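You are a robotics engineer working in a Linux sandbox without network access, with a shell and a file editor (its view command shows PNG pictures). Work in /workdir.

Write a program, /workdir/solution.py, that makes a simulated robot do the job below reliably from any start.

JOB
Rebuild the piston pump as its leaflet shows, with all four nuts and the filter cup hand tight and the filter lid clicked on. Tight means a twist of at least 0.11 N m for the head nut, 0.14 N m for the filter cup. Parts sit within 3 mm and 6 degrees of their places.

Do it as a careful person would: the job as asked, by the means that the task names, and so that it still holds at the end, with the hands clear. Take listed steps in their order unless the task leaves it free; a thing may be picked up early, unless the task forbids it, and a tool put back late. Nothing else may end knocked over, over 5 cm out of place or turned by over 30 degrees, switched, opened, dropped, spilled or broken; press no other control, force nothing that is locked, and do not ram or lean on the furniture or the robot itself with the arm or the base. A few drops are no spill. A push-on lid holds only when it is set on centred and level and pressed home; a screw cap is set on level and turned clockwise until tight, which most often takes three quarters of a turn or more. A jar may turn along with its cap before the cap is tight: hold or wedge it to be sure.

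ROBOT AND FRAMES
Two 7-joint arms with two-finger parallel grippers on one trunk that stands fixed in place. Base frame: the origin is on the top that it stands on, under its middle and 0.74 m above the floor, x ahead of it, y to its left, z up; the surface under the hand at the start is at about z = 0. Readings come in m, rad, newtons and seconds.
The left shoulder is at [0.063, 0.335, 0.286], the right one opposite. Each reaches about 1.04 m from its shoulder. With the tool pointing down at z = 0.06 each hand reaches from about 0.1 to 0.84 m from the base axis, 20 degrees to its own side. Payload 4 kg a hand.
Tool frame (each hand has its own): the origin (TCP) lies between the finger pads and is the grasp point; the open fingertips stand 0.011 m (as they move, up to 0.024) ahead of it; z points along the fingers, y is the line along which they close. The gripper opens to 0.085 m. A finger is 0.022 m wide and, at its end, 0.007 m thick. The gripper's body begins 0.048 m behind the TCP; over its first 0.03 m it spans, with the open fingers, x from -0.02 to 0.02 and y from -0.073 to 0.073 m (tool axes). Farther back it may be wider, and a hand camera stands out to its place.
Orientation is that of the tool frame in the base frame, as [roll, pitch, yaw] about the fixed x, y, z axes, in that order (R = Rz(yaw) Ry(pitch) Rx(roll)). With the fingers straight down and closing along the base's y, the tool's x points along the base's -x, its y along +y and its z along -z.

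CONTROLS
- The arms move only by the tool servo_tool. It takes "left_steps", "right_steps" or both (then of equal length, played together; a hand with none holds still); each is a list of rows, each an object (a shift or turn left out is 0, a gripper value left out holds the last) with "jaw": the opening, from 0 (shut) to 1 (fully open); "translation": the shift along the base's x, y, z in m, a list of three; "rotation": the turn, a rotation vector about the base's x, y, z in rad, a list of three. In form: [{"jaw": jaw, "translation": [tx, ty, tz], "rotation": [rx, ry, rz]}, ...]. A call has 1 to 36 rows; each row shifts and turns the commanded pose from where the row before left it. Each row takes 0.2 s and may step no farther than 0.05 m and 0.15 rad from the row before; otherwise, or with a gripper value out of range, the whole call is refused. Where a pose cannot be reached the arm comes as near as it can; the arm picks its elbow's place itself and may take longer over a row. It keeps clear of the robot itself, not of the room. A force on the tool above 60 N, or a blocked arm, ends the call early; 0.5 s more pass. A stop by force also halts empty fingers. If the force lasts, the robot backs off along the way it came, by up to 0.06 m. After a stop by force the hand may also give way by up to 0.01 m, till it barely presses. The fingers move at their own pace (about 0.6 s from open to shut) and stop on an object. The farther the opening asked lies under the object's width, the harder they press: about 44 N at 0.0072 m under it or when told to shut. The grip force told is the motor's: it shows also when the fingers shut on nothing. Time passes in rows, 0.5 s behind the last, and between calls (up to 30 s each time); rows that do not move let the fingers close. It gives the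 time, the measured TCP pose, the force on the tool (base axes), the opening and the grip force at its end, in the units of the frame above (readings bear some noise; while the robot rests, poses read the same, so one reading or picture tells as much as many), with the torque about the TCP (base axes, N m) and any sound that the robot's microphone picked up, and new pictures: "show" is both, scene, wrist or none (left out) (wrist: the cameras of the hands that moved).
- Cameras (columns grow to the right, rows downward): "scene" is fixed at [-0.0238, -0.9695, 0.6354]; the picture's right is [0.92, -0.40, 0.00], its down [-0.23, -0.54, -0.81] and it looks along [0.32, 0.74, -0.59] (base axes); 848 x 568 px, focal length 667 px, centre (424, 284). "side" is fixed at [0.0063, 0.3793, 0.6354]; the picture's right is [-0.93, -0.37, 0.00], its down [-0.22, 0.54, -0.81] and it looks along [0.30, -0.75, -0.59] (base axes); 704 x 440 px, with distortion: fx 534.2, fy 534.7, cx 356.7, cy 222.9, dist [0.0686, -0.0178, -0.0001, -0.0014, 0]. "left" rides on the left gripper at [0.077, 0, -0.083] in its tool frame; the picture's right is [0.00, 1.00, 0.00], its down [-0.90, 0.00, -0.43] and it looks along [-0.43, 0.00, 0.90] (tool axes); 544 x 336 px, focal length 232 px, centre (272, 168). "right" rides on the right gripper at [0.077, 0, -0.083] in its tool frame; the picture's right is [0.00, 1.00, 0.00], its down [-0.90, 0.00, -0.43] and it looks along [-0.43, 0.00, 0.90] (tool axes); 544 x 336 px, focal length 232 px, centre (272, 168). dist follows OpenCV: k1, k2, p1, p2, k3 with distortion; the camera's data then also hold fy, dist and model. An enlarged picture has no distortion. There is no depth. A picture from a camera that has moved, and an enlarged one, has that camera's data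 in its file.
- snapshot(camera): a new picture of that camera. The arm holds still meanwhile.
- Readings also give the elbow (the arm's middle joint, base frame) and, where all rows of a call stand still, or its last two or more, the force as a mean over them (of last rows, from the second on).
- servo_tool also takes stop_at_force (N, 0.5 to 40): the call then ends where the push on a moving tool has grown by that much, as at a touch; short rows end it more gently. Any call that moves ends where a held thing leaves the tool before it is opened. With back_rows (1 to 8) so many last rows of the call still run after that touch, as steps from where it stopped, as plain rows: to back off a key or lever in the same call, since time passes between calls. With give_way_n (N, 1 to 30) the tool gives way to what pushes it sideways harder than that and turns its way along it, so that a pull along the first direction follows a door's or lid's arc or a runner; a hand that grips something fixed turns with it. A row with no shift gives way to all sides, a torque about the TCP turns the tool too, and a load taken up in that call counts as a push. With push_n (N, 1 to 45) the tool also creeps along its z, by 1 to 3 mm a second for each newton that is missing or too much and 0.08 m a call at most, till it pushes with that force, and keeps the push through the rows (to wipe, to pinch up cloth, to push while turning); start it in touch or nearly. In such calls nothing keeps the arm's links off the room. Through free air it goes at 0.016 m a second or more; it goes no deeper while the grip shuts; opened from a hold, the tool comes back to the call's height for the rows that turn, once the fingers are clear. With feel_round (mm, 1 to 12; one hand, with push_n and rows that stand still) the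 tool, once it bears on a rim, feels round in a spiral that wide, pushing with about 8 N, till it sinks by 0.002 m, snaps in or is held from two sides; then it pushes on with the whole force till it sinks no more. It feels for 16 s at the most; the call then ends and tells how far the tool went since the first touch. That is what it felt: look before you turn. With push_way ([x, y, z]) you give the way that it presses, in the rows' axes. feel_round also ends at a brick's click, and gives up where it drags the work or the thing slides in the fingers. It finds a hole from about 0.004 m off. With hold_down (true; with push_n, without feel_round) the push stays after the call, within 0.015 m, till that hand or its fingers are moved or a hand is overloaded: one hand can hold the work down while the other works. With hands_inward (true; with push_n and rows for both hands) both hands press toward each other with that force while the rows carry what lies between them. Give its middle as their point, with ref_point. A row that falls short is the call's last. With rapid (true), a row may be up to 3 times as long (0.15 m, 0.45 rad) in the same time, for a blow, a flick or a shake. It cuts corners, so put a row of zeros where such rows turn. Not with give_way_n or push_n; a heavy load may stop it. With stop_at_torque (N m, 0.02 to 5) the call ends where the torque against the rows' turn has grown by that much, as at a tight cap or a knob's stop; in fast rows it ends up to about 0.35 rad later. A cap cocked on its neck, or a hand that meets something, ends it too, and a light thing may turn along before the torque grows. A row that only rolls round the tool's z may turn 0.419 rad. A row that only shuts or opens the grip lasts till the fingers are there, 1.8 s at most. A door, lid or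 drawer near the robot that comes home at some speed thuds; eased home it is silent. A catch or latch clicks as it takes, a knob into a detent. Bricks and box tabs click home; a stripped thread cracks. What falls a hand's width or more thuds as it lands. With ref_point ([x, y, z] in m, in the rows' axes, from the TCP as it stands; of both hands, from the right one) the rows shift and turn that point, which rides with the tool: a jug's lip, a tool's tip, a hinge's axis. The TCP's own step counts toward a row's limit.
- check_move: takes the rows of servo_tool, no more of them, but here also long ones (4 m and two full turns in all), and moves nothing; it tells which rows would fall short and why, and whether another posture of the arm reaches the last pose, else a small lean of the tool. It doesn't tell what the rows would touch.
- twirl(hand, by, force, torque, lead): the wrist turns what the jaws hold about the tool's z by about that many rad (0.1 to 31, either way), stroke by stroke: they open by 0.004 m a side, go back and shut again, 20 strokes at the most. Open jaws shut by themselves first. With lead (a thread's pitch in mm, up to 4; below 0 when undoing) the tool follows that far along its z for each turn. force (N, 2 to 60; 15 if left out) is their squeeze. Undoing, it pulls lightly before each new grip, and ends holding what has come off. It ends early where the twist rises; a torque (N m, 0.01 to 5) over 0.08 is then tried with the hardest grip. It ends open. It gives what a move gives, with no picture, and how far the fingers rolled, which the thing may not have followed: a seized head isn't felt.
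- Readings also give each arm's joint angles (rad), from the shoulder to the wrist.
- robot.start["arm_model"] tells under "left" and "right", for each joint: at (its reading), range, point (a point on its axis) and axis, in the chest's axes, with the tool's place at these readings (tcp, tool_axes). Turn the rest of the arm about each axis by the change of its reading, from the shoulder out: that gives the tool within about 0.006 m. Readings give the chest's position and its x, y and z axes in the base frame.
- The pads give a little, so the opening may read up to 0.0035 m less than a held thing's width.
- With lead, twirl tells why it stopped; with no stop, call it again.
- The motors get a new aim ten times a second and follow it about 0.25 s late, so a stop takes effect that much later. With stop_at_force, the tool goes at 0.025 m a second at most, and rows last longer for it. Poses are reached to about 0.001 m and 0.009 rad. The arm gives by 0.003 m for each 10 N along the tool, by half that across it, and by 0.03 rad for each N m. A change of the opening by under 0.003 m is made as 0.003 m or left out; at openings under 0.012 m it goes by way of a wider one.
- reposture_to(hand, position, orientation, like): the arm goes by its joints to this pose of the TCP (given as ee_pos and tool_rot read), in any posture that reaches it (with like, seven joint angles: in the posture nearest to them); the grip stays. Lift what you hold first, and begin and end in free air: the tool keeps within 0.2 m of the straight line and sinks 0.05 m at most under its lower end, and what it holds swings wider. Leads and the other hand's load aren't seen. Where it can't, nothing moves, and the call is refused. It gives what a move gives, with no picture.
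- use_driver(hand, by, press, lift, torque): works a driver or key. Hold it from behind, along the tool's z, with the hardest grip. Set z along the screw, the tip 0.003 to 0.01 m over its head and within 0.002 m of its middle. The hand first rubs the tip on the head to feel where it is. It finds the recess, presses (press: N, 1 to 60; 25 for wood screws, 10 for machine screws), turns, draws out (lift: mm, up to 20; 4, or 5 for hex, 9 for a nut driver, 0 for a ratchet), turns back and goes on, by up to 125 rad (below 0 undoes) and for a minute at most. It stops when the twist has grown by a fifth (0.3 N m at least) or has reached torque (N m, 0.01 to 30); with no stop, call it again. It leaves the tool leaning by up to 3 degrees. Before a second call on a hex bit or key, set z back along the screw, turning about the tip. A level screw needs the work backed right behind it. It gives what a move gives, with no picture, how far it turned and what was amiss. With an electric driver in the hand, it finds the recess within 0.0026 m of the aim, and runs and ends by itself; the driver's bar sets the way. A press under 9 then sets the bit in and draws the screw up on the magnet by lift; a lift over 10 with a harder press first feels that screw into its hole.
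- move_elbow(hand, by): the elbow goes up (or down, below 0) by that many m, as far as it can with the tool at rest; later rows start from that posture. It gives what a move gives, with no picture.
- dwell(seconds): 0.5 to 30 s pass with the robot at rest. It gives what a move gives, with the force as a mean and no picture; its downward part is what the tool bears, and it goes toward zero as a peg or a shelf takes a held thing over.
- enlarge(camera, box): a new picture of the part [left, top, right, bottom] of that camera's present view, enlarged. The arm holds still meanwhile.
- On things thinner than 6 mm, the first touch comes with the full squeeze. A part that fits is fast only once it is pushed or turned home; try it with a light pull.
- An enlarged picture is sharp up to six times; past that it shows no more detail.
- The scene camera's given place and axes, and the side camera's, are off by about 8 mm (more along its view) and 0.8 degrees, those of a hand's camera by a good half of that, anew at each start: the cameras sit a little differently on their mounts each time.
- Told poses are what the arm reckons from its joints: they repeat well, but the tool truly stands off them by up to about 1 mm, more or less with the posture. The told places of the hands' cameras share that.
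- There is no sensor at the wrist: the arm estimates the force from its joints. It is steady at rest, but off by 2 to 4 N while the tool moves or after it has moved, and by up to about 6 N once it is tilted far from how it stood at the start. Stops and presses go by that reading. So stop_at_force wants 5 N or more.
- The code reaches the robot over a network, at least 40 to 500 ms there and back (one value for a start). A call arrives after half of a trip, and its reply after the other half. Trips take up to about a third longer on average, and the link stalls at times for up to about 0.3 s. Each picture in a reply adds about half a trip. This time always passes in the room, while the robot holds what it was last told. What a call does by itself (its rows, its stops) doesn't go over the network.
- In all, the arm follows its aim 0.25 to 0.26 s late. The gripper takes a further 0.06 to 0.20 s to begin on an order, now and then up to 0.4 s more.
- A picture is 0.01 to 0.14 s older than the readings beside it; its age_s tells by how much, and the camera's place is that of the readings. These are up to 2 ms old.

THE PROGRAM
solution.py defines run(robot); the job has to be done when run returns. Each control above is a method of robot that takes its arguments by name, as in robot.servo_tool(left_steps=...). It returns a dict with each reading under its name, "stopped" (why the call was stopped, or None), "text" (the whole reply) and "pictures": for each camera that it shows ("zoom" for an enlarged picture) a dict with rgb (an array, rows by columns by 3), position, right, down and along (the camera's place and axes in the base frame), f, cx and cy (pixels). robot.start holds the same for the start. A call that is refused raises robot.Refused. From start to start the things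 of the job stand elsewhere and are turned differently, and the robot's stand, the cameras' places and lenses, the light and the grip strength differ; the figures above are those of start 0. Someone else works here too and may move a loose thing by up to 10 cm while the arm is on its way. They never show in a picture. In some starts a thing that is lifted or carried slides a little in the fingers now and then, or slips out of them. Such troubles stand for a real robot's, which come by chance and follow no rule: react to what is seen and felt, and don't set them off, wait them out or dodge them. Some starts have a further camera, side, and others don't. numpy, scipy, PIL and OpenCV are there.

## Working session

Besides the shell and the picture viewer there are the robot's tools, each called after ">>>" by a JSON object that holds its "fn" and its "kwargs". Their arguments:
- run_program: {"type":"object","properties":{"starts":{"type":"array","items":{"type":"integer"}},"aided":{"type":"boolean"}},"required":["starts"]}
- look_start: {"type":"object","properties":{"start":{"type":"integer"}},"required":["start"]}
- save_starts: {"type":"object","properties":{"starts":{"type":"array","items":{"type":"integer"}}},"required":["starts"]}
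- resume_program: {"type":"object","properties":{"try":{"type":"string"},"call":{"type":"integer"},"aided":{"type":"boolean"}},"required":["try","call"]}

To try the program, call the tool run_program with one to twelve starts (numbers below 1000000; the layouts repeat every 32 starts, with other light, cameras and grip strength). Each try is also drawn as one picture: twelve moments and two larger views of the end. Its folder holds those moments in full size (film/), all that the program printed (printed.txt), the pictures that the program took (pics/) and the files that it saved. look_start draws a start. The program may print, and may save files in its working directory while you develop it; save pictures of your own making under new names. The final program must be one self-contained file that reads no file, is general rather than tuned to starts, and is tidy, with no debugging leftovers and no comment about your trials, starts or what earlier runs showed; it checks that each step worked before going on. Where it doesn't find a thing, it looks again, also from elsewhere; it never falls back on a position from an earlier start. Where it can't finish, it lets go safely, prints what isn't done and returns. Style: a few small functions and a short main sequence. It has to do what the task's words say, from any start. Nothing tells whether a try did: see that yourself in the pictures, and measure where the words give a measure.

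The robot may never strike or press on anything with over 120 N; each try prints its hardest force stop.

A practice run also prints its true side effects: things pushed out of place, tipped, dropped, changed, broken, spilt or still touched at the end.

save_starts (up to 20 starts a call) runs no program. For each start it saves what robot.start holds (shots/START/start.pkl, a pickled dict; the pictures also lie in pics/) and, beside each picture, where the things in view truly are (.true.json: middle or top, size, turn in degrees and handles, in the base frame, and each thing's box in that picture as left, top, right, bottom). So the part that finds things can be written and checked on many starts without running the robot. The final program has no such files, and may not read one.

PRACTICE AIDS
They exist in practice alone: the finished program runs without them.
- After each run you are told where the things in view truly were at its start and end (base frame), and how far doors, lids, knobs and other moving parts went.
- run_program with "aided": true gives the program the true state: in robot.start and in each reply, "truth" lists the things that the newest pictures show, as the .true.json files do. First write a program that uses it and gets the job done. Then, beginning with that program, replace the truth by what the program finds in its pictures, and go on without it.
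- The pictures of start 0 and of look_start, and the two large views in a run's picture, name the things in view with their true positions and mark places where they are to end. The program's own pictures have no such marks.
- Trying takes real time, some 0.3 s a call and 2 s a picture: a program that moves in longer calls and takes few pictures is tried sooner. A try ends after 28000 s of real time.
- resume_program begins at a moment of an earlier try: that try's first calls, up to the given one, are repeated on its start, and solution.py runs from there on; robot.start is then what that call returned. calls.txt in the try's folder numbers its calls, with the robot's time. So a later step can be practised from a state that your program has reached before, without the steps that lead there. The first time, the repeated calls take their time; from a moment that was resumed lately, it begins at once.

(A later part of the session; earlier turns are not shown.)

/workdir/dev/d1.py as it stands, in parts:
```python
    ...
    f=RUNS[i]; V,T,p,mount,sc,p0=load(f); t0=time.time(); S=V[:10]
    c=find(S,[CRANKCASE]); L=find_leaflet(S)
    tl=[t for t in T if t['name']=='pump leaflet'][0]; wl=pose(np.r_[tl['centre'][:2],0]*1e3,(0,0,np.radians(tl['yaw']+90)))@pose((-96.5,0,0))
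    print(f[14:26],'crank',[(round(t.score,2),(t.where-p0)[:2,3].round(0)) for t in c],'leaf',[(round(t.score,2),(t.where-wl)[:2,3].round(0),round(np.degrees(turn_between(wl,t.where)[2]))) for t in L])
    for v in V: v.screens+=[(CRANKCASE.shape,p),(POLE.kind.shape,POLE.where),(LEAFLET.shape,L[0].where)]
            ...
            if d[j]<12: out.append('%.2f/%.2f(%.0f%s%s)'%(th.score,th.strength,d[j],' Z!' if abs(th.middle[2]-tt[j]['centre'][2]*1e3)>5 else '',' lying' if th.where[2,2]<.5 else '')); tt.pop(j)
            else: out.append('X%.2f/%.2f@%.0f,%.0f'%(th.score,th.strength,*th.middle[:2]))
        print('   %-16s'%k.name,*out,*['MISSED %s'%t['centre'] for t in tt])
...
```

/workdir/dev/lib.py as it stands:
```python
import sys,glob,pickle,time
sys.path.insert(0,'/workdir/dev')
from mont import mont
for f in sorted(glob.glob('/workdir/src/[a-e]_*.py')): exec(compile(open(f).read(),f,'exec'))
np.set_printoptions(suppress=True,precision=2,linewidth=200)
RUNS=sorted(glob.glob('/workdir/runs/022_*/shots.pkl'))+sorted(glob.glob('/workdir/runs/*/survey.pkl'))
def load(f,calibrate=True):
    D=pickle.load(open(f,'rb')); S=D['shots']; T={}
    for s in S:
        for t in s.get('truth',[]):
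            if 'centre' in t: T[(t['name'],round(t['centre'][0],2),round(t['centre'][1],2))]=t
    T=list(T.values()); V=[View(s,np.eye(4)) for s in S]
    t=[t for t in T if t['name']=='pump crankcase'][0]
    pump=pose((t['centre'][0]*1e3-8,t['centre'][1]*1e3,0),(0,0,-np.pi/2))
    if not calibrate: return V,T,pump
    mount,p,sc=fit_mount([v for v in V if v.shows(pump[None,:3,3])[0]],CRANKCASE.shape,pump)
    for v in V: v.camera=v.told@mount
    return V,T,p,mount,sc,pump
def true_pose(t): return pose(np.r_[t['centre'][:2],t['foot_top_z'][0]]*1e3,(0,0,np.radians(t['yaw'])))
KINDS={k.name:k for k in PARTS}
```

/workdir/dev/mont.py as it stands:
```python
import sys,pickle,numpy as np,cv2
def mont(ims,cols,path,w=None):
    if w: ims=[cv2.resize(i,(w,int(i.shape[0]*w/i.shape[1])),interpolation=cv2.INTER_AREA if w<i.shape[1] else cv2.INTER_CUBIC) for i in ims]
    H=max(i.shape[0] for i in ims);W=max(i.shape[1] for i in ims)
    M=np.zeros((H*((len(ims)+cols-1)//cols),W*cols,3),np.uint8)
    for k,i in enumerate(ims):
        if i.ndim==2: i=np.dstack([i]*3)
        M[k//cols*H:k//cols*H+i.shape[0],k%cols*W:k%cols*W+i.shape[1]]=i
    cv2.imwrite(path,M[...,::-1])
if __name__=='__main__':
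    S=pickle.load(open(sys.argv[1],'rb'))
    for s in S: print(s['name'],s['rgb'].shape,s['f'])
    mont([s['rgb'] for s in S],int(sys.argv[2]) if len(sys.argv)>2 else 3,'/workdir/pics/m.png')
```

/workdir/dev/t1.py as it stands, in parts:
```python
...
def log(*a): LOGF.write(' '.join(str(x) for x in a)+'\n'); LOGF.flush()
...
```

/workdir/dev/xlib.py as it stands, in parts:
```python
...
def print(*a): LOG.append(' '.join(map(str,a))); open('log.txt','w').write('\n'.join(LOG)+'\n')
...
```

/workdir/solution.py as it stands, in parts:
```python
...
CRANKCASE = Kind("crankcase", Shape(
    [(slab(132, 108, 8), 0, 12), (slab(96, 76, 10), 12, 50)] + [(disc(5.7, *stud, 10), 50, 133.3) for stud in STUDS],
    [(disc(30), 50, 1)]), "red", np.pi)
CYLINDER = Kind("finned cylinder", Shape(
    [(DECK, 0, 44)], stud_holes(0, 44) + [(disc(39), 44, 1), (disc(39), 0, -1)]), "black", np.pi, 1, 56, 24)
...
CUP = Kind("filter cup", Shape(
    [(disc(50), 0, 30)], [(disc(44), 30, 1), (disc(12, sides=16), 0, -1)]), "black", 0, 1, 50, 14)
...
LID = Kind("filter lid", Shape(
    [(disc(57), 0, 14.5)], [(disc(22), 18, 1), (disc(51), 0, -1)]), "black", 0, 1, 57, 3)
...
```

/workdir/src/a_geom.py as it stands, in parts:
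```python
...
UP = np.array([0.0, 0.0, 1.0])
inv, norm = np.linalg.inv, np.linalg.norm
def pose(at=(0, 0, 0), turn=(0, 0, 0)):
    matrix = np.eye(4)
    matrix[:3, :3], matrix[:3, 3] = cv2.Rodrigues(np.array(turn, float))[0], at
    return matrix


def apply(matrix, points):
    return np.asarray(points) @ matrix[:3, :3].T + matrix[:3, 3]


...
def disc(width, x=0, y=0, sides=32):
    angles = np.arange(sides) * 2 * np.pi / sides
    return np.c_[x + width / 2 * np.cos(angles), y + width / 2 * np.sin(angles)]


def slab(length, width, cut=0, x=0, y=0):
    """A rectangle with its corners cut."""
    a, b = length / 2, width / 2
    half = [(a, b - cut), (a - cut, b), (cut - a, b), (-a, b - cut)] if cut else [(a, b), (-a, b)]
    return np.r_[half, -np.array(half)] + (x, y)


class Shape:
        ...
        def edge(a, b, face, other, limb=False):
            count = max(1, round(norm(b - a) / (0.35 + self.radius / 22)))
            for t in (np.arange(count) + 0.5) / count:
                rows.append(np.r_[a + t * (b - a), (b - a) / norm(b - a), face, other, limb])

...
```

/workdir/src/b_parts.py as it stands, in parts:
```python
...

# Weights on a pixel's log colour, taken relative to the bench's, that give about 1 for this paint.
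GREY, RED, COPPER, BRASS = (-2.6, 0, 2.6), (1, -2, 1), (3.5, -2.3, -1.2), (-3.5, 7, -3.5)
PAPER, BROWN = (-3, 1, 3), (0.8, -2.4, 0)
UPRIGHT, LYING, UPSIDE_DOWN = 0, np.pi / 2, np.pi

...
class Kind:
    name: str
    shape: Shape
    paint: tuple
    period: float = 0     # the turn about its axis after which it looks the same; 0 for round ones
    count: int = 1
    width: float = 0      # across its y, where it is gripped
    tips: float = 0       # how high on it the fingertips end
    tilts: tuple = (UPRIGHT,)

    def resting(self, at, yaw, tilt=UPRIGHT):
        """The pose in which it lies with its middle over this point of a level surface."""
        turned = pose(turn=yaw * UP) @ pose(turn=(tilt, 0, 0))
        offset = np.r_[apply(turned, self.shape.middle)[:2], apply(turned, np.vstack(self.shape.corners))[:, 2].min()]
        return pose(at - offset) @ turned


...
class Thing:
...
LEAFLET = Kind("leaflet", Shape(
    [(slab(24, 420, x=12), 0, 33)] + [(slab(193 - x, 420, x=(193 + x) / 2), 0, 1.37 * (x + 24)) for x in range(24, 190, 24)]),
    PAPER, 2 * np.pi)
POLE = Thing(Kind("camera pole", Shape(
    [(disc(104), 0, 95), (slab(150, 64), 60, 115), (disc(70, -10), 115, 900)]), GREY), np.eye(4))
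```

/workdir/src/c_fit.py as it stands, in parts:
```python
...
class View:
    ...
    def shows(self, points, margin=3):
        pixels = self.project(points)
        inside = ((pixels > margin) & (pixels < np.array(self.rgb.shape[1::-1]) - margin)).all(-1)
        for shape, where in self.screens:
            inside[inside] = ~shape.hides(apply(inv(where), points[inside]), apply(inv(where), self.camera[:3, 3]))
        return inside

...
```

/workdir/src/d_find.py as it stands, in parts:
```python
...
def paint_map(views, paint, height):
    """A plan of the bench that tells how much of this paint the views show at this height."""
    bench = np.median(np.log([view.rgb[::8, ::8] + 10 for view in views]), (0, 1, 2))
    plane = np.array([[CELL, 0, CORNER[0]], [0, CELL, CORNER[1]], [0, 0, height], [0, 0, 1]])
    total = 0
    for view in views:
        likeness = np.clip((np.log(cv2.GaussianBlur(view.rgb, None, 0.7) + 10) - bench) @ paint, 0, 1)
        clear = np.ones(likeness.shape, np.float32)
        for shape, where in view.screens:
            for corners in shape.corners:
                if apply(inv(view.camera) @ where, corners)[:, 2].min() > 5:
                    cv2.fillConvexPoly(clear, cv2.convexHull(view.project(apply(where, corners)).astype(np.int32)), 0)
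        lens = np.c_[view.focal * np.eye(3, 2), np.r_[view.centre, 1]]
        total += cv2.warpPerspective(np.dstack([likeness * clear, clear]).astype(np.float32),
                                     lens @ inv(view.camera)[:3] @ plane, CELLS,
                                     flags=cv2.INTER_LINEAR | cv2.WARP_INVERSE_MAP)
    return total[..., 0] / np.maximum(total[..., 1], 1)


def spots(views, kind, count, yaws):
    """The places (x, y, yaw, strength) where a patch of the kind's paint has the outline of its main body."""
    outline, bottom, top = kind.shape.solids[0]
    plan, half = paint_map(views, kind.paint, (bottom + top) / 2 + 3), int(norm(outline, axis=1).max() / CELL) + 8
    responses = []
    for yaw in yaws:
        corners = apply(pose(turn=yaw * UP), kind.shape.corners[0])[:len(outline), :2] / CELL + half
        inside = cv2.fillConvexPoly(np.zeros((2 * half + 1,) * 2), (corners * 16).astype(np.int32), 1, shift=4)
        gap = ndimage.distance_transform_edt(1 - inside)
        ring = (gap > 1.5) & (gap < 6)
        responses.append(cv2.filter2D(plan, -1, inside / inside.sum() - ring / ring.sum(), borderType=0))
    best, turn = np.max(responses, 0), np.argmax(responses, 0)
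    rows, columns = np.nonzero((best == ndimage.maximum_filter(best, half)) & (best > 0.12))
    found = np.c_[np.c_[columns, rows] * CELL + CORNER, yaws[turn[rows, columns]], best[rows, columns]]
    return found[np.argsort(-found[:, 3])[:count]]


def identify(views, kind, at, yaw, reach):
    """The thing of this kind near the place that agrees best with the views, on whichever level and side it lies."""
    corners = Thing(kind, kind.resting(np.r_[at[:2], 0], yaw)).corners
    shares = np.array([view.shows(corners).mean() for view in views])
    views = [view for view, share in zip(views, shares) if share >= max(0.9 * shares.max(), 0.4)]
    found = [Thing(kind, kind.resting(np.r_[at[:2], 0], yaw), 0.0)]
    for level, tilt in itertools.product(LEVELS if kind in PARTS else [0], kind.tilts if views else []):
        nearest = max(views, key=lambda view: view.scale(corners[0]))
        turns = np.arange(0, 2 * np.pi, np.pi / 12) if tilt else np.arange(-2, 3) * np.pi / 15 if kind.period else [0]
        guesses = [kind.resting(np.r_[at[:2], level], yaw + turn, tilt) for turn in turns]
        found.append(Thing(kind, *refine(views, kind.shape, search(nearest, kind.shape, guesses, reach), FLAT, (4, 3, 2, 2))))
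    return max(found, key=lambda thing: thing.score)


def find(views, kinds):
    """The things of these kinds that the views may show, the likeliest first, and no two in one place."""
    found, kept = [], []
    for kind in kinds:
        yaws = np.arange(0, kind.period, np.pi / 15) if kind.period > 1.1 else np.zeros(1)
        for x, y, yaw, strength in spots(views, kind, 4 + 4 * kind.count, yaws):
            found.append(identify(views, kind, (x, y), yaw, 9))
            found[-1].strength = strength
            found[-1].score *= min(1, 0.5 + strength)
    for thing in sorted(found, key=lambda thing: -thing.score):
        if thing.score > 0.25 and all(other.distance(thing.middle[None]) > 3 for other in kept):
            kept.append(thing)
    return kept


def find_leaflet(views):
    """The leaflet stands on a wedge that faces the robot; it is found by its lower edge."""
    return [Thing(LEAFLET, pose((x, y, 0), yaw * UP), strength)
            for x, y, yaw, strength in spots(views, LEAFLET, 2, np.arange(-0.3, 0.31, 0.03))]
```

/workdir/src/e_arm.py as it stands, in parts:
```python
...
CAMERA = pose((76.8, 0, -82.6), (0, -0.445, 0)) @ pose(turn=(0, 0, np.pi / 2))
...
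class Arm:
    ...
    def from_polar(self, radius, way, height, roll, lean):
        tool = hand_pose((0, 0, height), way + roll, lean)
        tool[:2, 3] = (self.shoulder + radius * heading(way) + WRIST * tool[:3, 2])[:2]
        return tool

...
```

View /tmp/m.jpg

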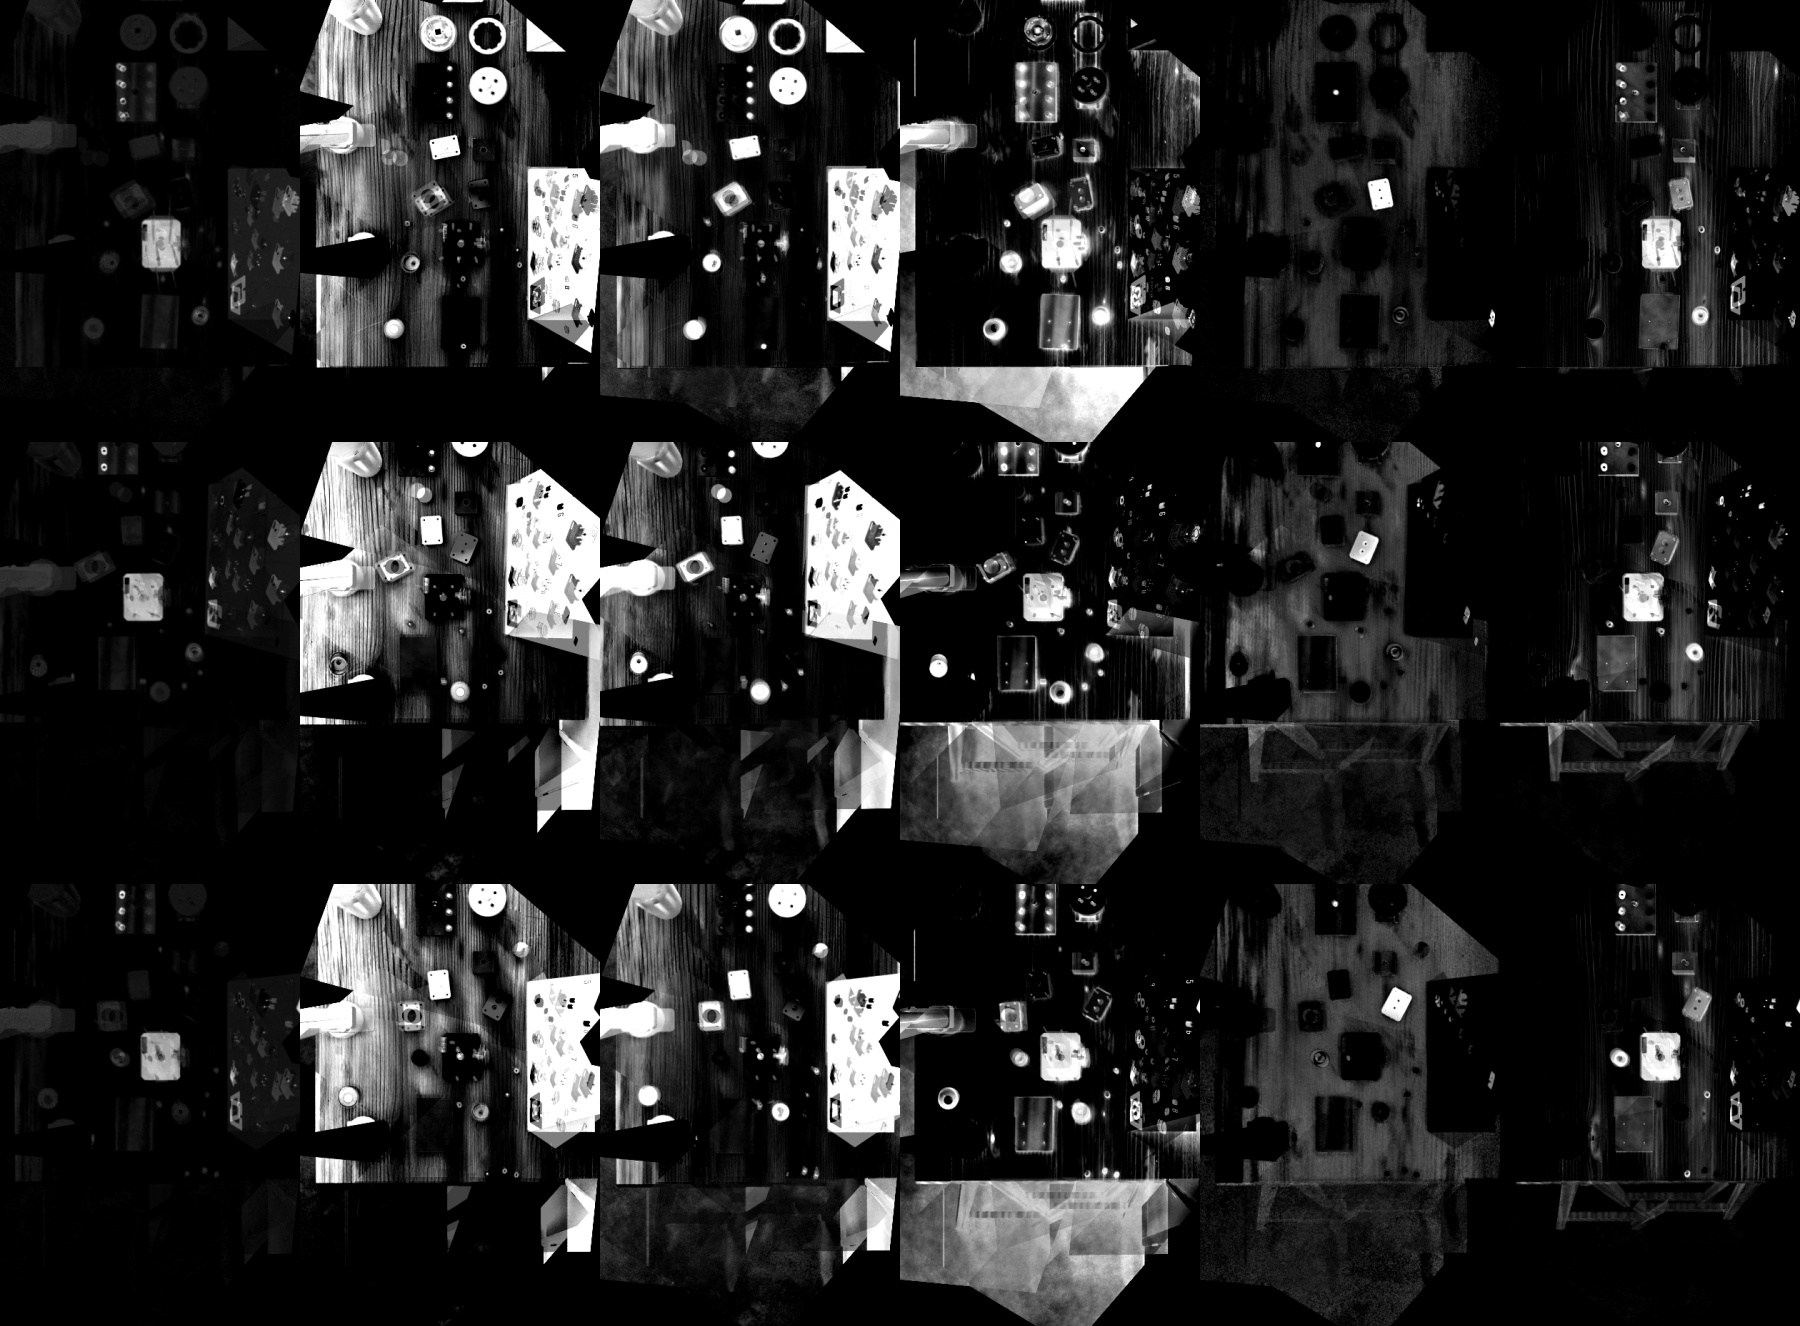

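```bash
cd /workdir; python - <<'E'
import re
s=open('src/b_parts.py').read()
s=s.replace('''# Weights on a pixel's log colour, taken relative to the bench's, that give about 1 for this paint.
GREY, RED, COPPER, BRASS = (-2.6, 0, 2.6), (1, -2, 1), (3.5, -2.3, -1.2), (-3.5, 7, -3.5)
PAPER, BROWN = (-3, 1, 3), (0.8, -2.4, 0)
''','''# Sets of weights on a pixel's log colour, taken relative to the bench's. Each gives about 1 for that paint.
GREY, RED, BRASS = [(-2.6, 0, 2.6)], [(1, -2, 1)], [(-3, 6, -3)]
COPPER, BROWN = [(3.5, -2.3, -1.2), (3, 1.5, -4.5)], [(10, -20, 10), (20, -20, 0)]
''').replace("    paint: tuple\n","    paint: list\n").replace("PAPER, 2 * np.pi","GREY, 2 * np.pi")
open('src/b_parts.py','w').write(s)
s=open('src/d_find.py').read()
s=s.replace("likeness = np.clip((np.log(cv2.GaussianBlur(view.rgb, None, 0.7) + 10) - bench) @ paint, 0, 1)",
"tint = np.log(cv2.GaussianBlur(view.rgb, None, 0.7) + 10) - bench\n        likeness = np.clip((tint @ np.transpose(paint)).min(2), 0, 1)")
s=s.replace("np.arange(-2, 3) * np.pi / 15 if kind.period else [0]","np.arange(-3, 4) * 2.2 / kind.shape.radius if kind.period else [0]")
s=s.replace("np.arange(0, kind.period, np.pi / 15)","np.arange(0, kind.period, 0.1)")
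s=s[:s.index("def find_leaflet")]+'''def find_leaflet(views, pump):
    """The leaflet stands on a wedge behind the pump and faces the robot; it is found by its lower edge."""
    found = spots(views, LEAFLET, 9, np.arange(-0.3, 0.31, 0.03))
    found = sorted(found[found[:, 3] > 0.25], key=lambda spot: norm(spot[:2] - pump[:2, 3]))
    return [Thing(LEAFLET, pose((x, y, 0), yaw * UP), strength) for x, y, yaw, strength in found[:1]]


'''
open('src/d_find.py','w').write(s)
s=open('dev/d1.py').read()
s=s.replace("find_leaflet(S)","find_leaflet(S,p)").replace("round(t.score,2)","'%.2f'%t.score").replace("else: out.append('X","elif th.score>0.4: out.append('X")
open('dev/d1.py','w').write(s)
E
cd dev; (python d1.py 0 1 2 3 > /tmp/o1 &  python d1.py 4 5 6 7 >/tmp/o2; wait); cat /tmp/o1 /tmp/o2
```

```text
022_start32/ crank [] leaf [('0.65', array([-418., -189.]), 10)]
   finned cylinder  MISSED [0.248, -0.178, 0.022]
   piston           0.68/0.54(0) X0.43/0.60@563,-669
   valve plate      0.77/0.47(1)
   disc valve       0.78/0.50(1) 0.66/0.37(1) X0.59/0.41@222,98 X0.56/0.43@221,143 X0.53/0.38@221,186 X0.49/0.39@222,54 X0.48/0.37@709,-510
   cylinder head    0.79/0.53(1)
   head nut         0.80/0.77(1) 0.77/0.79(1) 0.75/0.78(1) 0.72/0.79(6 Z!) X0.58/0.59@298,54 X0.57/0.69@299,142 X0.56/0.61@567,-657 X0.55/0.61@532,318 X0.54/0.55@299,98 X0.51/0.70@298,186
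   filter cup       MISSED [0.193, -0.359, 0.015]
   pleated filter   0.83/0.48(1)
   filter lid       MISSED [0.142, -0.544, 0.009]
   nut block        X0.41/0.32@277,256 MISSED [0.325, -0.523, 0.009]
   piston block     MISSED [0.395, -0.043, 0.016]
   t 15.2
022_start37/ crank [] leaf [('0.55', array([-256.,  151.]), -7)]
   finned cylinder  0.88/0.55(1)
   piston           0.71/0.55(1)
   valve plate      MISSED [0.372, -0.033, 0.016]
   disc valve       0.77/0.60(1) 0.75/0.65(1) X0.55/0.43@222,155 X0.53/0.38@696,-337 X0.52/0.46@222,243 X0.52/0.43@223,287 X0.49/0.43@222,198 X0.48/0.41@647,-95
   cylinder head    MISSED [0.159, 0.0, 0.018]
   head nut         0.81/0.67(1) 0.74/0.80(1) X0.73/0.84@299,154 0.70/0.70(1) X0.55/0.73@299,242 X0.54/0.73@299,286 X0.53/0.72@299,198 X0.47/0.70@448,363 X0.42/0.61@224,380 MISSED [0.307, -0.076, 0.008]
   filter cup       0.63/0.51(1)
   pleated filter   0.86/0.55(1)
   filter lid       0.83/0.64(1)
   nut block        0.69/0.47(1)
   piston block     X0.41/0.76@555,-353 X0.41/0.49@230,269 MISSED [0.395, 0.057, 0.016]
   t 14.4
022_start41/ crank [] leaf [('0.55', array([-241.,  165.]), -9)]
   finned cylinder  MISSED [0.171, -0.041, 0.022]
   piston           0.76/0.60(2)
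   valve plate      MISSED [0.434, 0.008, 0.016]
   disc valve       0.77/0.49(2) X0.64/0.53@223,337 X0.61/0.52@661,-41 X0.55/0.26@627,24 X0.53/0.53@223,292 X0.51/0.44@223,247 X0.49/0.35@527,29 X0.48/0.39@222,203 MISSED [0.314, -0.008, 0.008]
   cylinder head    0.69/0.50(2)
   head nut         0.79/0.84(2) 0.74/0.79(2) 0.73/0.75(2) X0.71/0.71@301,250 X0.70/0.53@666,-65 X0.54/0.66@299,335 X0.53/0.72@299,291 X0.46/0.56@721,95 X0.42/0.58@406,348 X0.41/0.53@713,48 X0.41/0.60@245,49 X0.41/0.53@365,254 MISSED [0.267, -0.455, 0.019]
   filter cup       0.68/0.57(2)
   pleated filter   0.84/0.47(3)
   filter lid       0.81/0.59(2)
   nut block        0.58/0.40(2)
   piston block     MISSED [0.395, 0.107, 0.016]
   t 14.4
022_start46/ crank [] leaf [('0.58', array([-178., -165.]), 9)]
   finned cylinder  X0.43/0.53@247,132 MISSED [0.145, 0.028, 0.022]
   piston           0.70/0.62(1)
   valve plate      MISSED [0.338, 0.084, 0.016]
   disc valve       0.76/0.56(1) X0.65/0.34@-0,-405 X0.63/0.57@606,198 X0.62/0.54@170,308 X0.61/0.58@171,349 X0.53/0.49@497,217 X0.49/0.51@347,114 X0.46/0.33@214,277 MISSED [0.33, -0.15, 0.008]
   cylinder head    MISSED [0.248, 0.132, 0.018]
   head nut         0.68/0.80(2 lying) X0.56/0.53@481,-70 X0.52/0.54@607,-408 X0.51/0.72@248,347 X0.51/0.65@248,303 X0.51/0.49@307,-317 X0.51/0.51@457,9 X0.44/0.49@480,-175 X0.43/0.64@348,-325 X0.40/0.51@621,-657 MISSED [0.44, -0.267, 0.008] MISSED [0.395, -0.305, 0.008] MISSED [0.408, -0.095, 0.008]
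   filter cup       MISSED [-0.013, -0.243, 0.015]
   pleated filter   X0.47/0.52@335,104 MISSED [0.424, -0.209, 0.013]
   filter lid       MISSED [0.327, -0.321, 0.009]
   nut block        0.67/0.32(1) X0.41/0.31@278,-66
   piston block     X0.66/0.47@345,206
   t 13.5
022_start52/ crank [] leaf [('0.56', array([-252.,  182.]), -7)]
   finned cylinder  MISSED [0.185, -0.444, 0.022]
   piston           MISSED [0.477, -0.105, 0.033]
   valve plate      MISSED [0.353, -0.235, 0.016]
   disc valve       0.57/0.40(1) X0.56/0.47@222,87 X0.55/0.43@223,-2 0.54/0.31(1) X0.47/0.40@222,42 X0.42/0.39@661,81 X0.42/0.34@222,-46
   cylinder head    MISSED [0.255, -0.193, 0.018]
   head nut         0.79/0.80(2) 0.75/0.81(2) 0.71/0.62(2) 0.70/0.75(1) X0.59/0.55@391,359 X0.55/0.64@299,86 X0.52/0.62@299,42 X0.47/0.54@636,-643 X0.41/0.55@83,370
   filter cup       0.64/0.54(1)
   pleated filter   0.85/0.59(1)
   filter lid       0.90/0.68(1)
   nut block        X0.59/0.40@249,-637
   piston block     MISSED [0.395, -0.143, 0.016]
   t 14.4
022_start53/ crank [] leaf [('0.58', array([-178.,  -37.]), 17)]
   finned cylinder  MISSED [0.191, 0.008, 0.022]
   piston           0.68/0.64(1)
   valve plate      MISSED [0.431, 0.041, 0.016]
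   disc valve       0.77/0.49(1) X0.63/0.51@222,350 X0.63/0.54@221,346 X0.56/0.51@687,-15 X0.55/0.49@220,300 X0.52/0.43@220,255 X0.47/0.41@545,58 MISSED [0.46, -0.212, 0.008]
   cylinder head    MISSED [0.27, 0.096, 0.018]
   head nut         0.77/0.80(1) 0.75/0.76(0) 0.71/0.79(1) X0.53/0.64@296,299 X0.52/0.67@296,255 X0.52/0.63@296,343 X0.51/0.56@696,119 X0.42/0.69@523,-306 MISSED [0.486, -0.145, 0.008]
   filter cup       MISSED [0.386, -0.261, 0.015]
   pleated filter   0.83/0.54(1)
   filter lid       0.80/0.46(1)
   nut block        MISSED [0.255, -0.295, 0.009]
   piston block    
   t 14.4
022_start58/ crank [] leaf [('0.59', array([-250.,  206.]), -7)]
   finned cylinder  MISSED [0.15, -0.207, 0.022]
   piston           MISSED [0.411, -0.286, 0.033]
   valve plate      MISSED [0.29, -0.231, 0.016]
   disc valve       0.85/0.56(2) 0.76/0.55(2) X0.64/0.47@222,87 X0.64/0.41@223,-0 X0.55/0.50@255,-219 X0.45/0.37@662,84 X0.44/0.35@222,-44 X0.43/0.35@222,44
   cylinder head    MISSED [0.112, -0.425, 0.018]
   head nut         0.86/0.75(2) 0.82/0.81(2) 0.78/0.75(2) 0.75/0.69(1) X0.54/0.61@298,43 X0.54/0.63@298,87 X0.53/0.56@391,370 X0.41/0.64@525,324 X0.41/0.56@398,226 X0.40/0.57@362,176
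   filter cup       0.66/0.52(1)
   pleated filter   0.87/0.53(2)
   filter lid       0.67/0.49(1)
   nut block        0.65/0.40(2) X0.41/0.21@277,155
   piston block     MISSED [0.395, -0.143, 0.016]
   t 14.4
022_start59/ crank [] leaf [('0.53', array([-137.,  -72.]), 16)]
   finned cylinder  MISSED [0.142, 0.092, 0.022]
   piston           0.72/0.67(3)
   valve plate      MISSED [0.373, 0.083, 0.016]
   disc valve       X0.59/0.49@173,352 0.58/0.48(1) X0.56/0.45@174,306 0.53/0.48(2) X0.43/0.39@-113,-408
   cylinder head    0.57/0.49(2)
   head nut         0.74/0.77(1) 0.70/0.77(2) 0.68/0.71(2) X0.51/0.68@251,349 X0.49/0.66@250,305 X0.46/0.58@489,83 X0.43/0.53@679,184 X0.42/0.51@518,-34 X0.41/0.58@315,379 MISSED [0.39, 0.008, 0.008]
   filter cup       MISSED [0.4, -0.183, 0.015]
   pleated filter   MISSED [0.405, -0.32, 0.013]
   filter lid       0.80/0.64(2)
   nut block        0.62/0.54(2)
   piston block     X0.59/0.49@347,207
   t 13.8
```

```bash
cd /workdir; sed -i 's/kind.shape.corners\[0\])\[:len(outline), :2\]/kind.shape.corners[0])[::2, :2]/' src/d_find.py; sed -i 's/elif th.score>0.4: out.append/elif th.score>0.5: out.append/' dev/d1.py
cd dev; (python d1.py 0 1 2 3 > /tmp/o1 &  python d1.py 4 5 6 7 >/tmp/o2; wait); cat /tmp/o1 /tmp/o2 | grep -E "start|X|MISS|Z|lying"
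```

```text
022_start32/ crank [('0.68', array([ 1., -0.]))] leaf [('0.38', array([ 0., -1.]), 0)]
   disc valve       0.78/0.57(1) 0.71/0.44(1) X0.56/0.37@222,98 X0.54/0.42@222,142 X0.51/0.29@223,53
   head nut         0.79/0.80(1) 0.77/0.73(1) 0.75/0.69(1) 0.75/0.74(1) X0.59/0.74@298,54 X0.57/0.82@299,142 X0.57/0.61@564,-657 X0.54/0.71@298,98 X0.51/0.83@298,186
022_start37/ crank [('0.67', array([ 1., -1.]))] leaf [('0.41', array([ 0., -1.]), 0)]
   disc valve       0.78/0.63(1) 0.75/0.59(1) X0.59/0.47@224,287 X0.53/0.39@222,155
   head nut         0.78/0.71(1) 0.75/0.67(1) 0.74/0.81(1) 0.70/0.70(1) X0.57/0.88@299,154 X0.55/0.88@299,242 X0.54/0.88@299,286 X0.53/0.87@299,198
022_start41/ crank [('0.67', array([ 1., -1.]))] leaf [('0.39', array([ 1., -5.]), 1)]
   disc valve       0.78/0.54(2) 0.71/0.53(1) X0.64/0.61@223,337 X0.61/0.55@224,296 X0.51/0.45@223,246
   head nut         0.78/0.80(2) 0.74/0.73(2) 0.71/0.73(2) 0.64/0.54(2) X0.54/0.83@299,335 X0.53/0.86@299,203 X0.53/0.48@570,-666 X0.52/0.88@299,291 X0.50/0.86@299,247
022_start46/ crank [('0.77', array([ 0., -2.]))] leaf [('0.34', array([-2., -3.]), 0)]
   disc valve       0.75/0.56(1) 0.70/0.59(1) X0.64/0.60@171,355 X0.62/0.60@170,308
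   head nut         0.75/0.73(2) 0.74/0.69(1) 0.67/0.79(2 lying) 0.67/0.75(1) X0.53/0.56@607,-408 X0.51/0.83@248,303 X0.51/0.91@248,347
   filter cup       MISSED [-0.013, -0.243, 0.015]
   piston block     X0.56/0.32@345,206
022_start52/ crank [('0.70', array([-0.,  1.]))] leaf [('0.38', array([-0.,  2.]), 0)]
   finned cylinder  MISSED [0.185, -0.444, 0.022]
   disc valve       0.72/0.50(1) 0.70/0.48(1) X0.53/0.41@222,87 X0.52/0.40@223,-2
   head nut         0.79/0.70(2) 0.75/0.76(2) 0.72/0.70(1) 0.71/0.59(2) X0.58/0.83@298,-1 X0.55/0.74@299,87 X0.53/0.74@299,42
   nut block        X0.66/0.50@249,-637
022_start53/ crank [('0.65', array([-1.,  0.]))] leaf [('0.41', array([-2., -1.]), 0)]
   disc valve       0.78/0.56(1) 0.69/0.48(1) X0.64/0.58@222,350 X0.55/0.55@221,303 X0.52/0.43@220,255
   head nut         0.77/0.74(1) 0.77/0.77(1) 0.75/0.74(0) 0.71/0.74(1) X0.54/0.79@296,299 X0.53/0.84@296,254 X0.52/0.78@296,343
022_start58/ crank [('0.73', array([0., 2.]))] leaf [('0.39', array([0., 2.]), 0)]
   finned cylinder  MISSED [0.15, -0.207, 0.022]
   disc valve       0.85/0.56(2) 0.77/0.63(2) X0.60/0.35@223,0 X0.57/0.38@222,87
   head nut         0.85/0.70(2) 0.78/0.76(2) 0.78/0.72(2) 0.76/0.70(1) X0.55/0.74@298,43 X0.53/0.76@298,87 X0.51/0.77@297,-44 X0.50/0.80@297,-1 X0.50/0.66@560,-671
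   filter lid       MISSED [0.561, -0.693, 0.009]
022_start59/ crank [('0.67', array([2., 1.]))] leaf [('0.34', array([1., 2.]), -1)]
   disc valve       X0.64/0.57@174,353 X0.60/0.54@174,306 0.56/0.44(1) 0.52/0.47(2)
   head nut         0.74/0.68(1) 0.70/0.74(2) 0.68/0.67(2) 0.59/0.76(2) X0.51/0.85@251,349 X0.50/0.83@250,305
   piston block     X0.50/0.35@347,207
```

```bash
cd /workdir/dev; cat > d3.py <<'E'
from lib import *
ims=[]
for i,k in ((3,CUP),(4,CYLINDER),(6,CYLINDER),(6,LID)):
    V,T,p,mount,sc,p0=load(RUNS[i]); L=find_leaflet(V[:10],p)
    for v in V: v.screens+=[(CRANKCASE.shape,p),(POLE.kind.shape,POLE.where),(LEAFLET.shape,L[0].where)]
    t=[t for t in T if t['name']==k.name][0]; w=true_pose(t)
    yaws = np.arange(0, k.period, 0.1) if k.period > 1.1 else np.zeros(1)
    s=spots(V,k,30,yaws); d=norm(s[:,:2]-w[:2,3],axis=1); print(k.name,t['yaw'],d.argmin(),d.min(),s[d.argmin()],identify(V,k,w[:3,3],np.radians(t['yaw']),9).score,[round(v.shows(Thing(k,w).corners).mean(),2) for v in V])
    ims.append((paint_map(V,GREY,20)*255).astype(np.uint8)[::-1])
    v=max(V,key=lambda v:v.shows(Thing(k,w).corners).mean()); ims.append(v.rgb.astype(np.uint8))
mont(ims,4,'/tmp/m.jpg',420)
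E
python d3.py
```

```text
filter cup -105.0 1 5.0990195135927845 [ -14.  -248.     0.     0.7] 0.0 [np.float64(0.0), np.float64(0.0), np.float64(0.0), np.float64(0.0), np.float64(0.0), np.float64(0.0), np.float64(0.0), np.float64(0.0), np.float64(0.0), np.float64(0.0), np.float64(0.0), np.float64(0.0), np.float64(0.0)]
finned cylinder 147.0 8 8.06225774829855 [ 184.   -436.      2.7     0.46] 0.7284034294488414 [np.float64(0.88), np.float64(1.0), np.float64(0.0), np.float64(0.0), np.float64(0.88), np.float64(0.0), np.float64(0.0), np.float64(0.0), np.float64(0.0), np.float64(0.0), np.float64(0.88), np.float64(0.38), np.float64(0.0)]
finned cylinder 43.0 11 20.518284528683193 [ 164.   -192.      2.3     0.41] 0.7771969790324593 [np.float64(0.0), np.float64(0.0), np.float64(0.0), np.float64(0.0), np.float64(0.62), np.float64(0.0), np.float64(0.0), np.float64(0.0), np.float64(1.0), np.float64(0.0), np.float64(0.0), np.float64(0.0), np.float64(0.0)]
filter lid 2.0 11 14.212670403551895 [ 550.   -684.      0.      0.39] 0.68270069729843 [np.float64(0.0), np.float64(0.0), np.float64(0.42), np.float64(0.0), np.float64(0.0), np.float64(0.0), np.float64(0.0), np.float64(0.0), np.float64(0.0), np.float64(0.0), np.float64(0.0), np.float64(0.0), np.float64(0.0)]
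```

View /tmp/m.jpg

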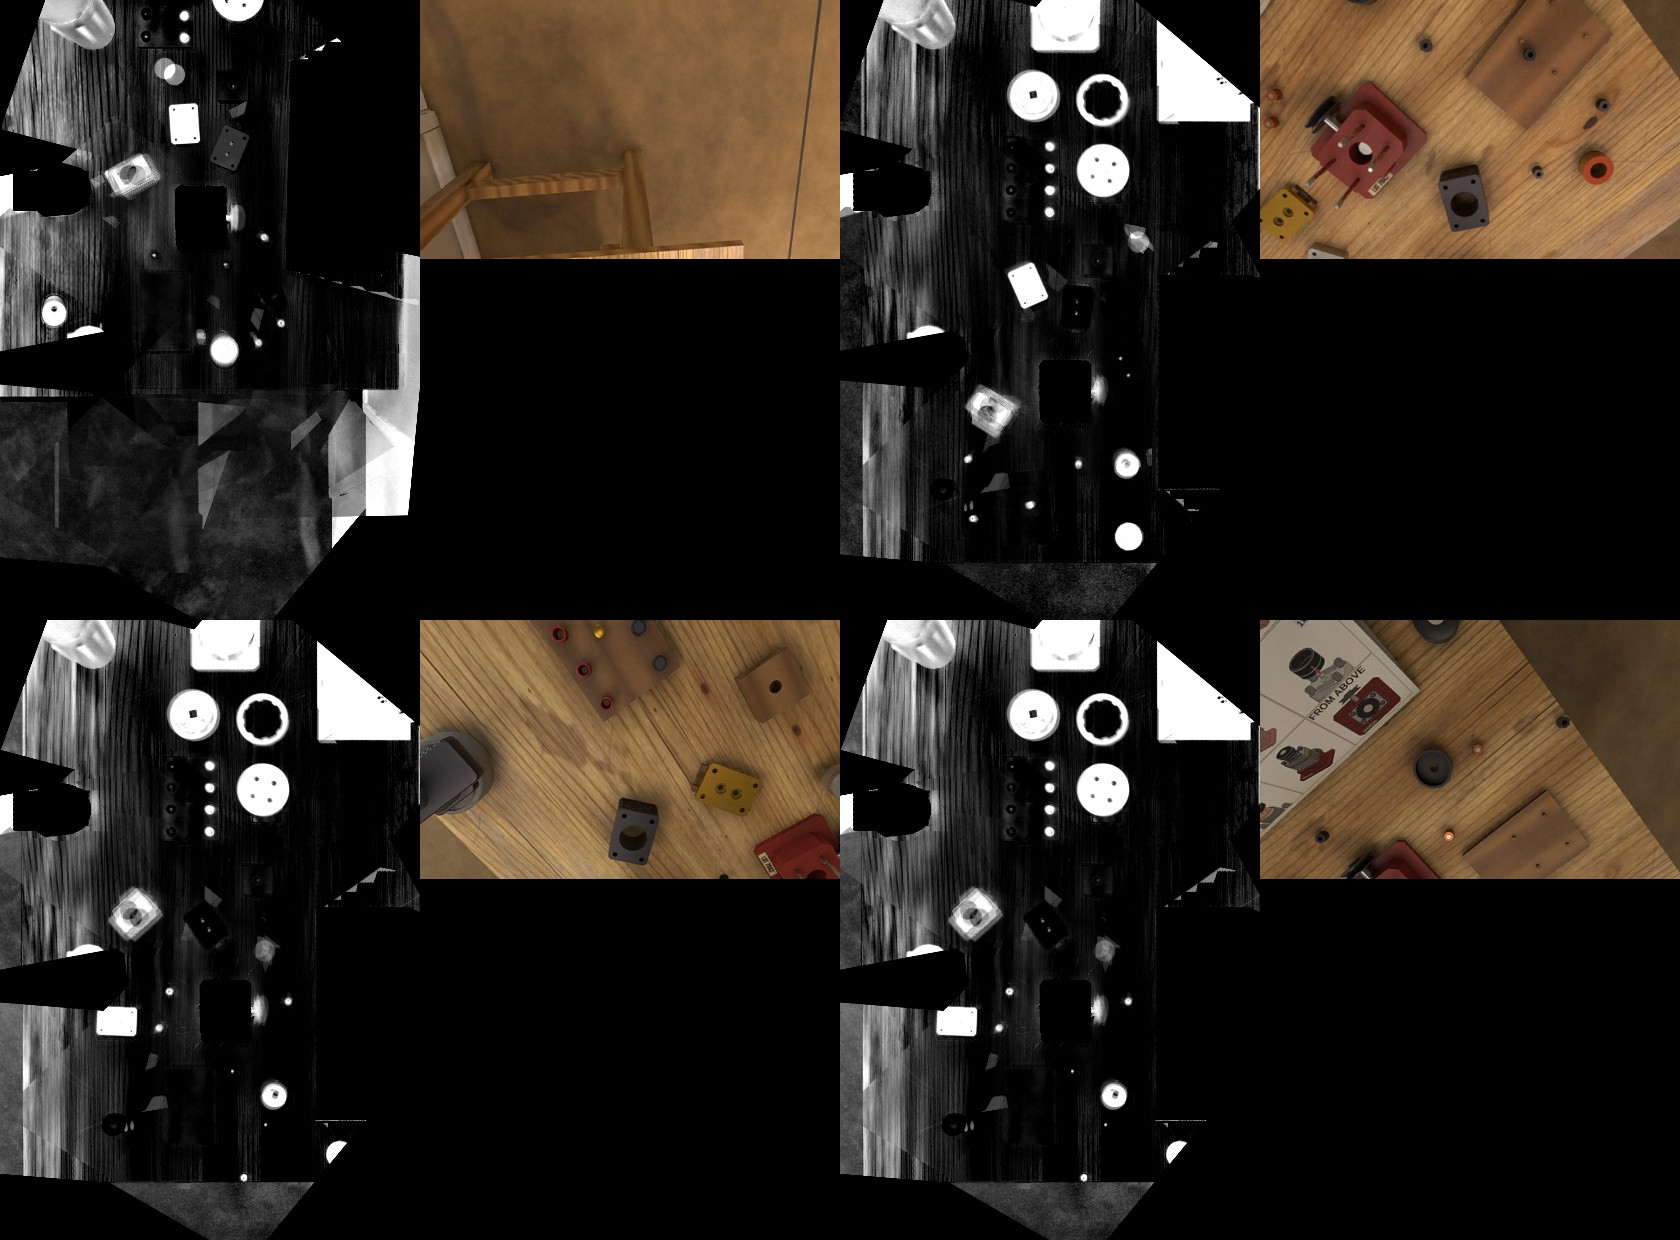

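```bash
cd /workdir; python - <<'E'
s=open('src/b_parts.py').read()
s=s.replace("(disc(70, -10), 115, 900)","(slab(100, 56, x=-30), 115, 280)")
open('src/b_parts.py','w').write(s)
s=open('src/d_find.py').read()
s=s.replace("outline, bottom, top = kind.shape.solids[0]","outline, _, top = kind.shape.solids[0]").replace("(bottom + top) / 2 + 3","top").replace("4 + 4 * kind.count, yaws","10 + 3 * kind.count, yaws").replace("(x, y), yaw, 9)","(x, y), yaw, 12)")
open('src/d_find.py','w').write(s)
E
cd dev; (python d1.py 0 1 2 3 > /tmp/o1 &  python d1.py 4 5 6 7 >/tmp/o2; wait); cat /tmp/o1 /tmp/o2 | grep -E "start|MISS|Z|lying|  t "
cat > cov.py <<'E'
from lib import *
arm=Arm.__new__(Arm); arm.shoulder=np.array([60,-333,286.])
def cover(ST,z=400):
    X,Y=np.meshgrid(np.arange(-60,721,20),np.arange(-800,361,20)); P=np.dstack([X,Y,0*X+15]).reshape(-1,3); n=0
    for r,way,lean in ST:
        cam=arm.from_polar(r,way,z,0,lean)@CAMERA; l=apply(inv(cam),P); px=l[:,:2]/l[:,2:]*232.5+(272,168)
        m=25*232.5/l[:,2:]; n=n+((px>np.array([136,32])+m)&(px<np.array([408,200])-m)).all(1)
    for row,y in zip(n.reshape(X.shape)[::-2],Y[::-2,0]): print('%5d'%y,''.join(' 123456'[k] for k in row))
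cover([(290,-1.6,0),(300,-0.9,0),(370,-0.72,.33),(370,-0.2,.3),(300,-0.25,0),(300,0.4,0),(363,0.33,.33),(345,0.8,.47),(389,1.28,.3),(300,1.05,0),(270,1.7,0)])
E
python cov.py
```

```text
022_start32/ crank [('0.68', array([ 1., -0.]))] leaf [('0.34', array([ 0., 37.]), 0)]
   t 18.8
022_start37/ crank [('0.67', array([ 1., -1.]))] leaf [('0.36', array([0., 1.]), 0)]
   t 16.8
022_start41/ crank [('0.67', array([ 1., -1.]))] leaf [('0.39', array([-1., -5.]), 1)]
   t 17.4
022_start46/ crank [('0.76', array([ 0., -2.]))] leaf [('0.28', array([-578., -207.]), 2)]
   head nut         0.75/0.76(2) 0.74/0.71(1) 0.67/0.65(2 lying) 0.67/0.75(1) X0.53/0.55@607,-408 X0.51/0.47@-117,-399 X0.51/0.91@248,347 X0.50/0.86@247,304
   filter cup       MISSED [-0.013, -0.243, 0.015]
   t 17.4
022_start52/ crank [('0.70', array([-0.,  1.]))] leaf [('0.36', array([-0.,  2.]), 0)]
   t 18.8
022_start53/ crank [('0.65', array([-1.,  0.]))] leaf [('0.37', array([-4., -3.]), 2)]
   t 16.7
022_start58/ crank [('0.73', array([0., 2.]))] leaf [('0.36', array([0., 4.]), 0)]
   filter lid       0.57/0.38(3 Z!)
   t 17.3
022_start59/ crank [('0.67', array([2., 1.]))] leaf [('0.29', array([ 1., -0.]), -1)]
   t 16.7
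  360     111111111         111111            
  320    111111111111111111111111111          
  280   111111111111111122222222211111        
  240   11111111111111222222222222111111      
  200  11111111111112222222222222111111111    
  160 11111111111111112222222222211111111111  
  120    1111111111111112222222221111111221111
   80      11111111111111122222212222222221111
   40    111111222221 111111333322222222222111
    0 122222222222223321111 123222222222222211
  -40 2222223333333333322221 1112222222222221 
  -80 222222233333333333222221111122222222211 
 -120 2222222333333344443222212111112222211111
 -160 1222222233333344444333321111221121111111
 -200 1111122223333444444433332111222222222111
 -240 1111111122333444333343332212222222222222
 -280            13333334444322223222222222222
 -320             2224444444422222222222222222
 -360            12333333444332232122222222222
 -400           122333333333333222122222221111
 -440 1111111122333344444443333111123311111111
 -480 1111122222333334444433222221222222111111
 -520 111222222333333344442222122222222222111 
 -560 222222222333333333322222222222222222221 
 -600 2222222233333333333221212222222222222221
 -640 1222222233333333332112212222222222222211
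 -680 11112222222222221  1111111222222222222  
 -720        111222211111111111111111111111   
 -760          11    11111111111111111111     
 -800               1111111111111111111       
```

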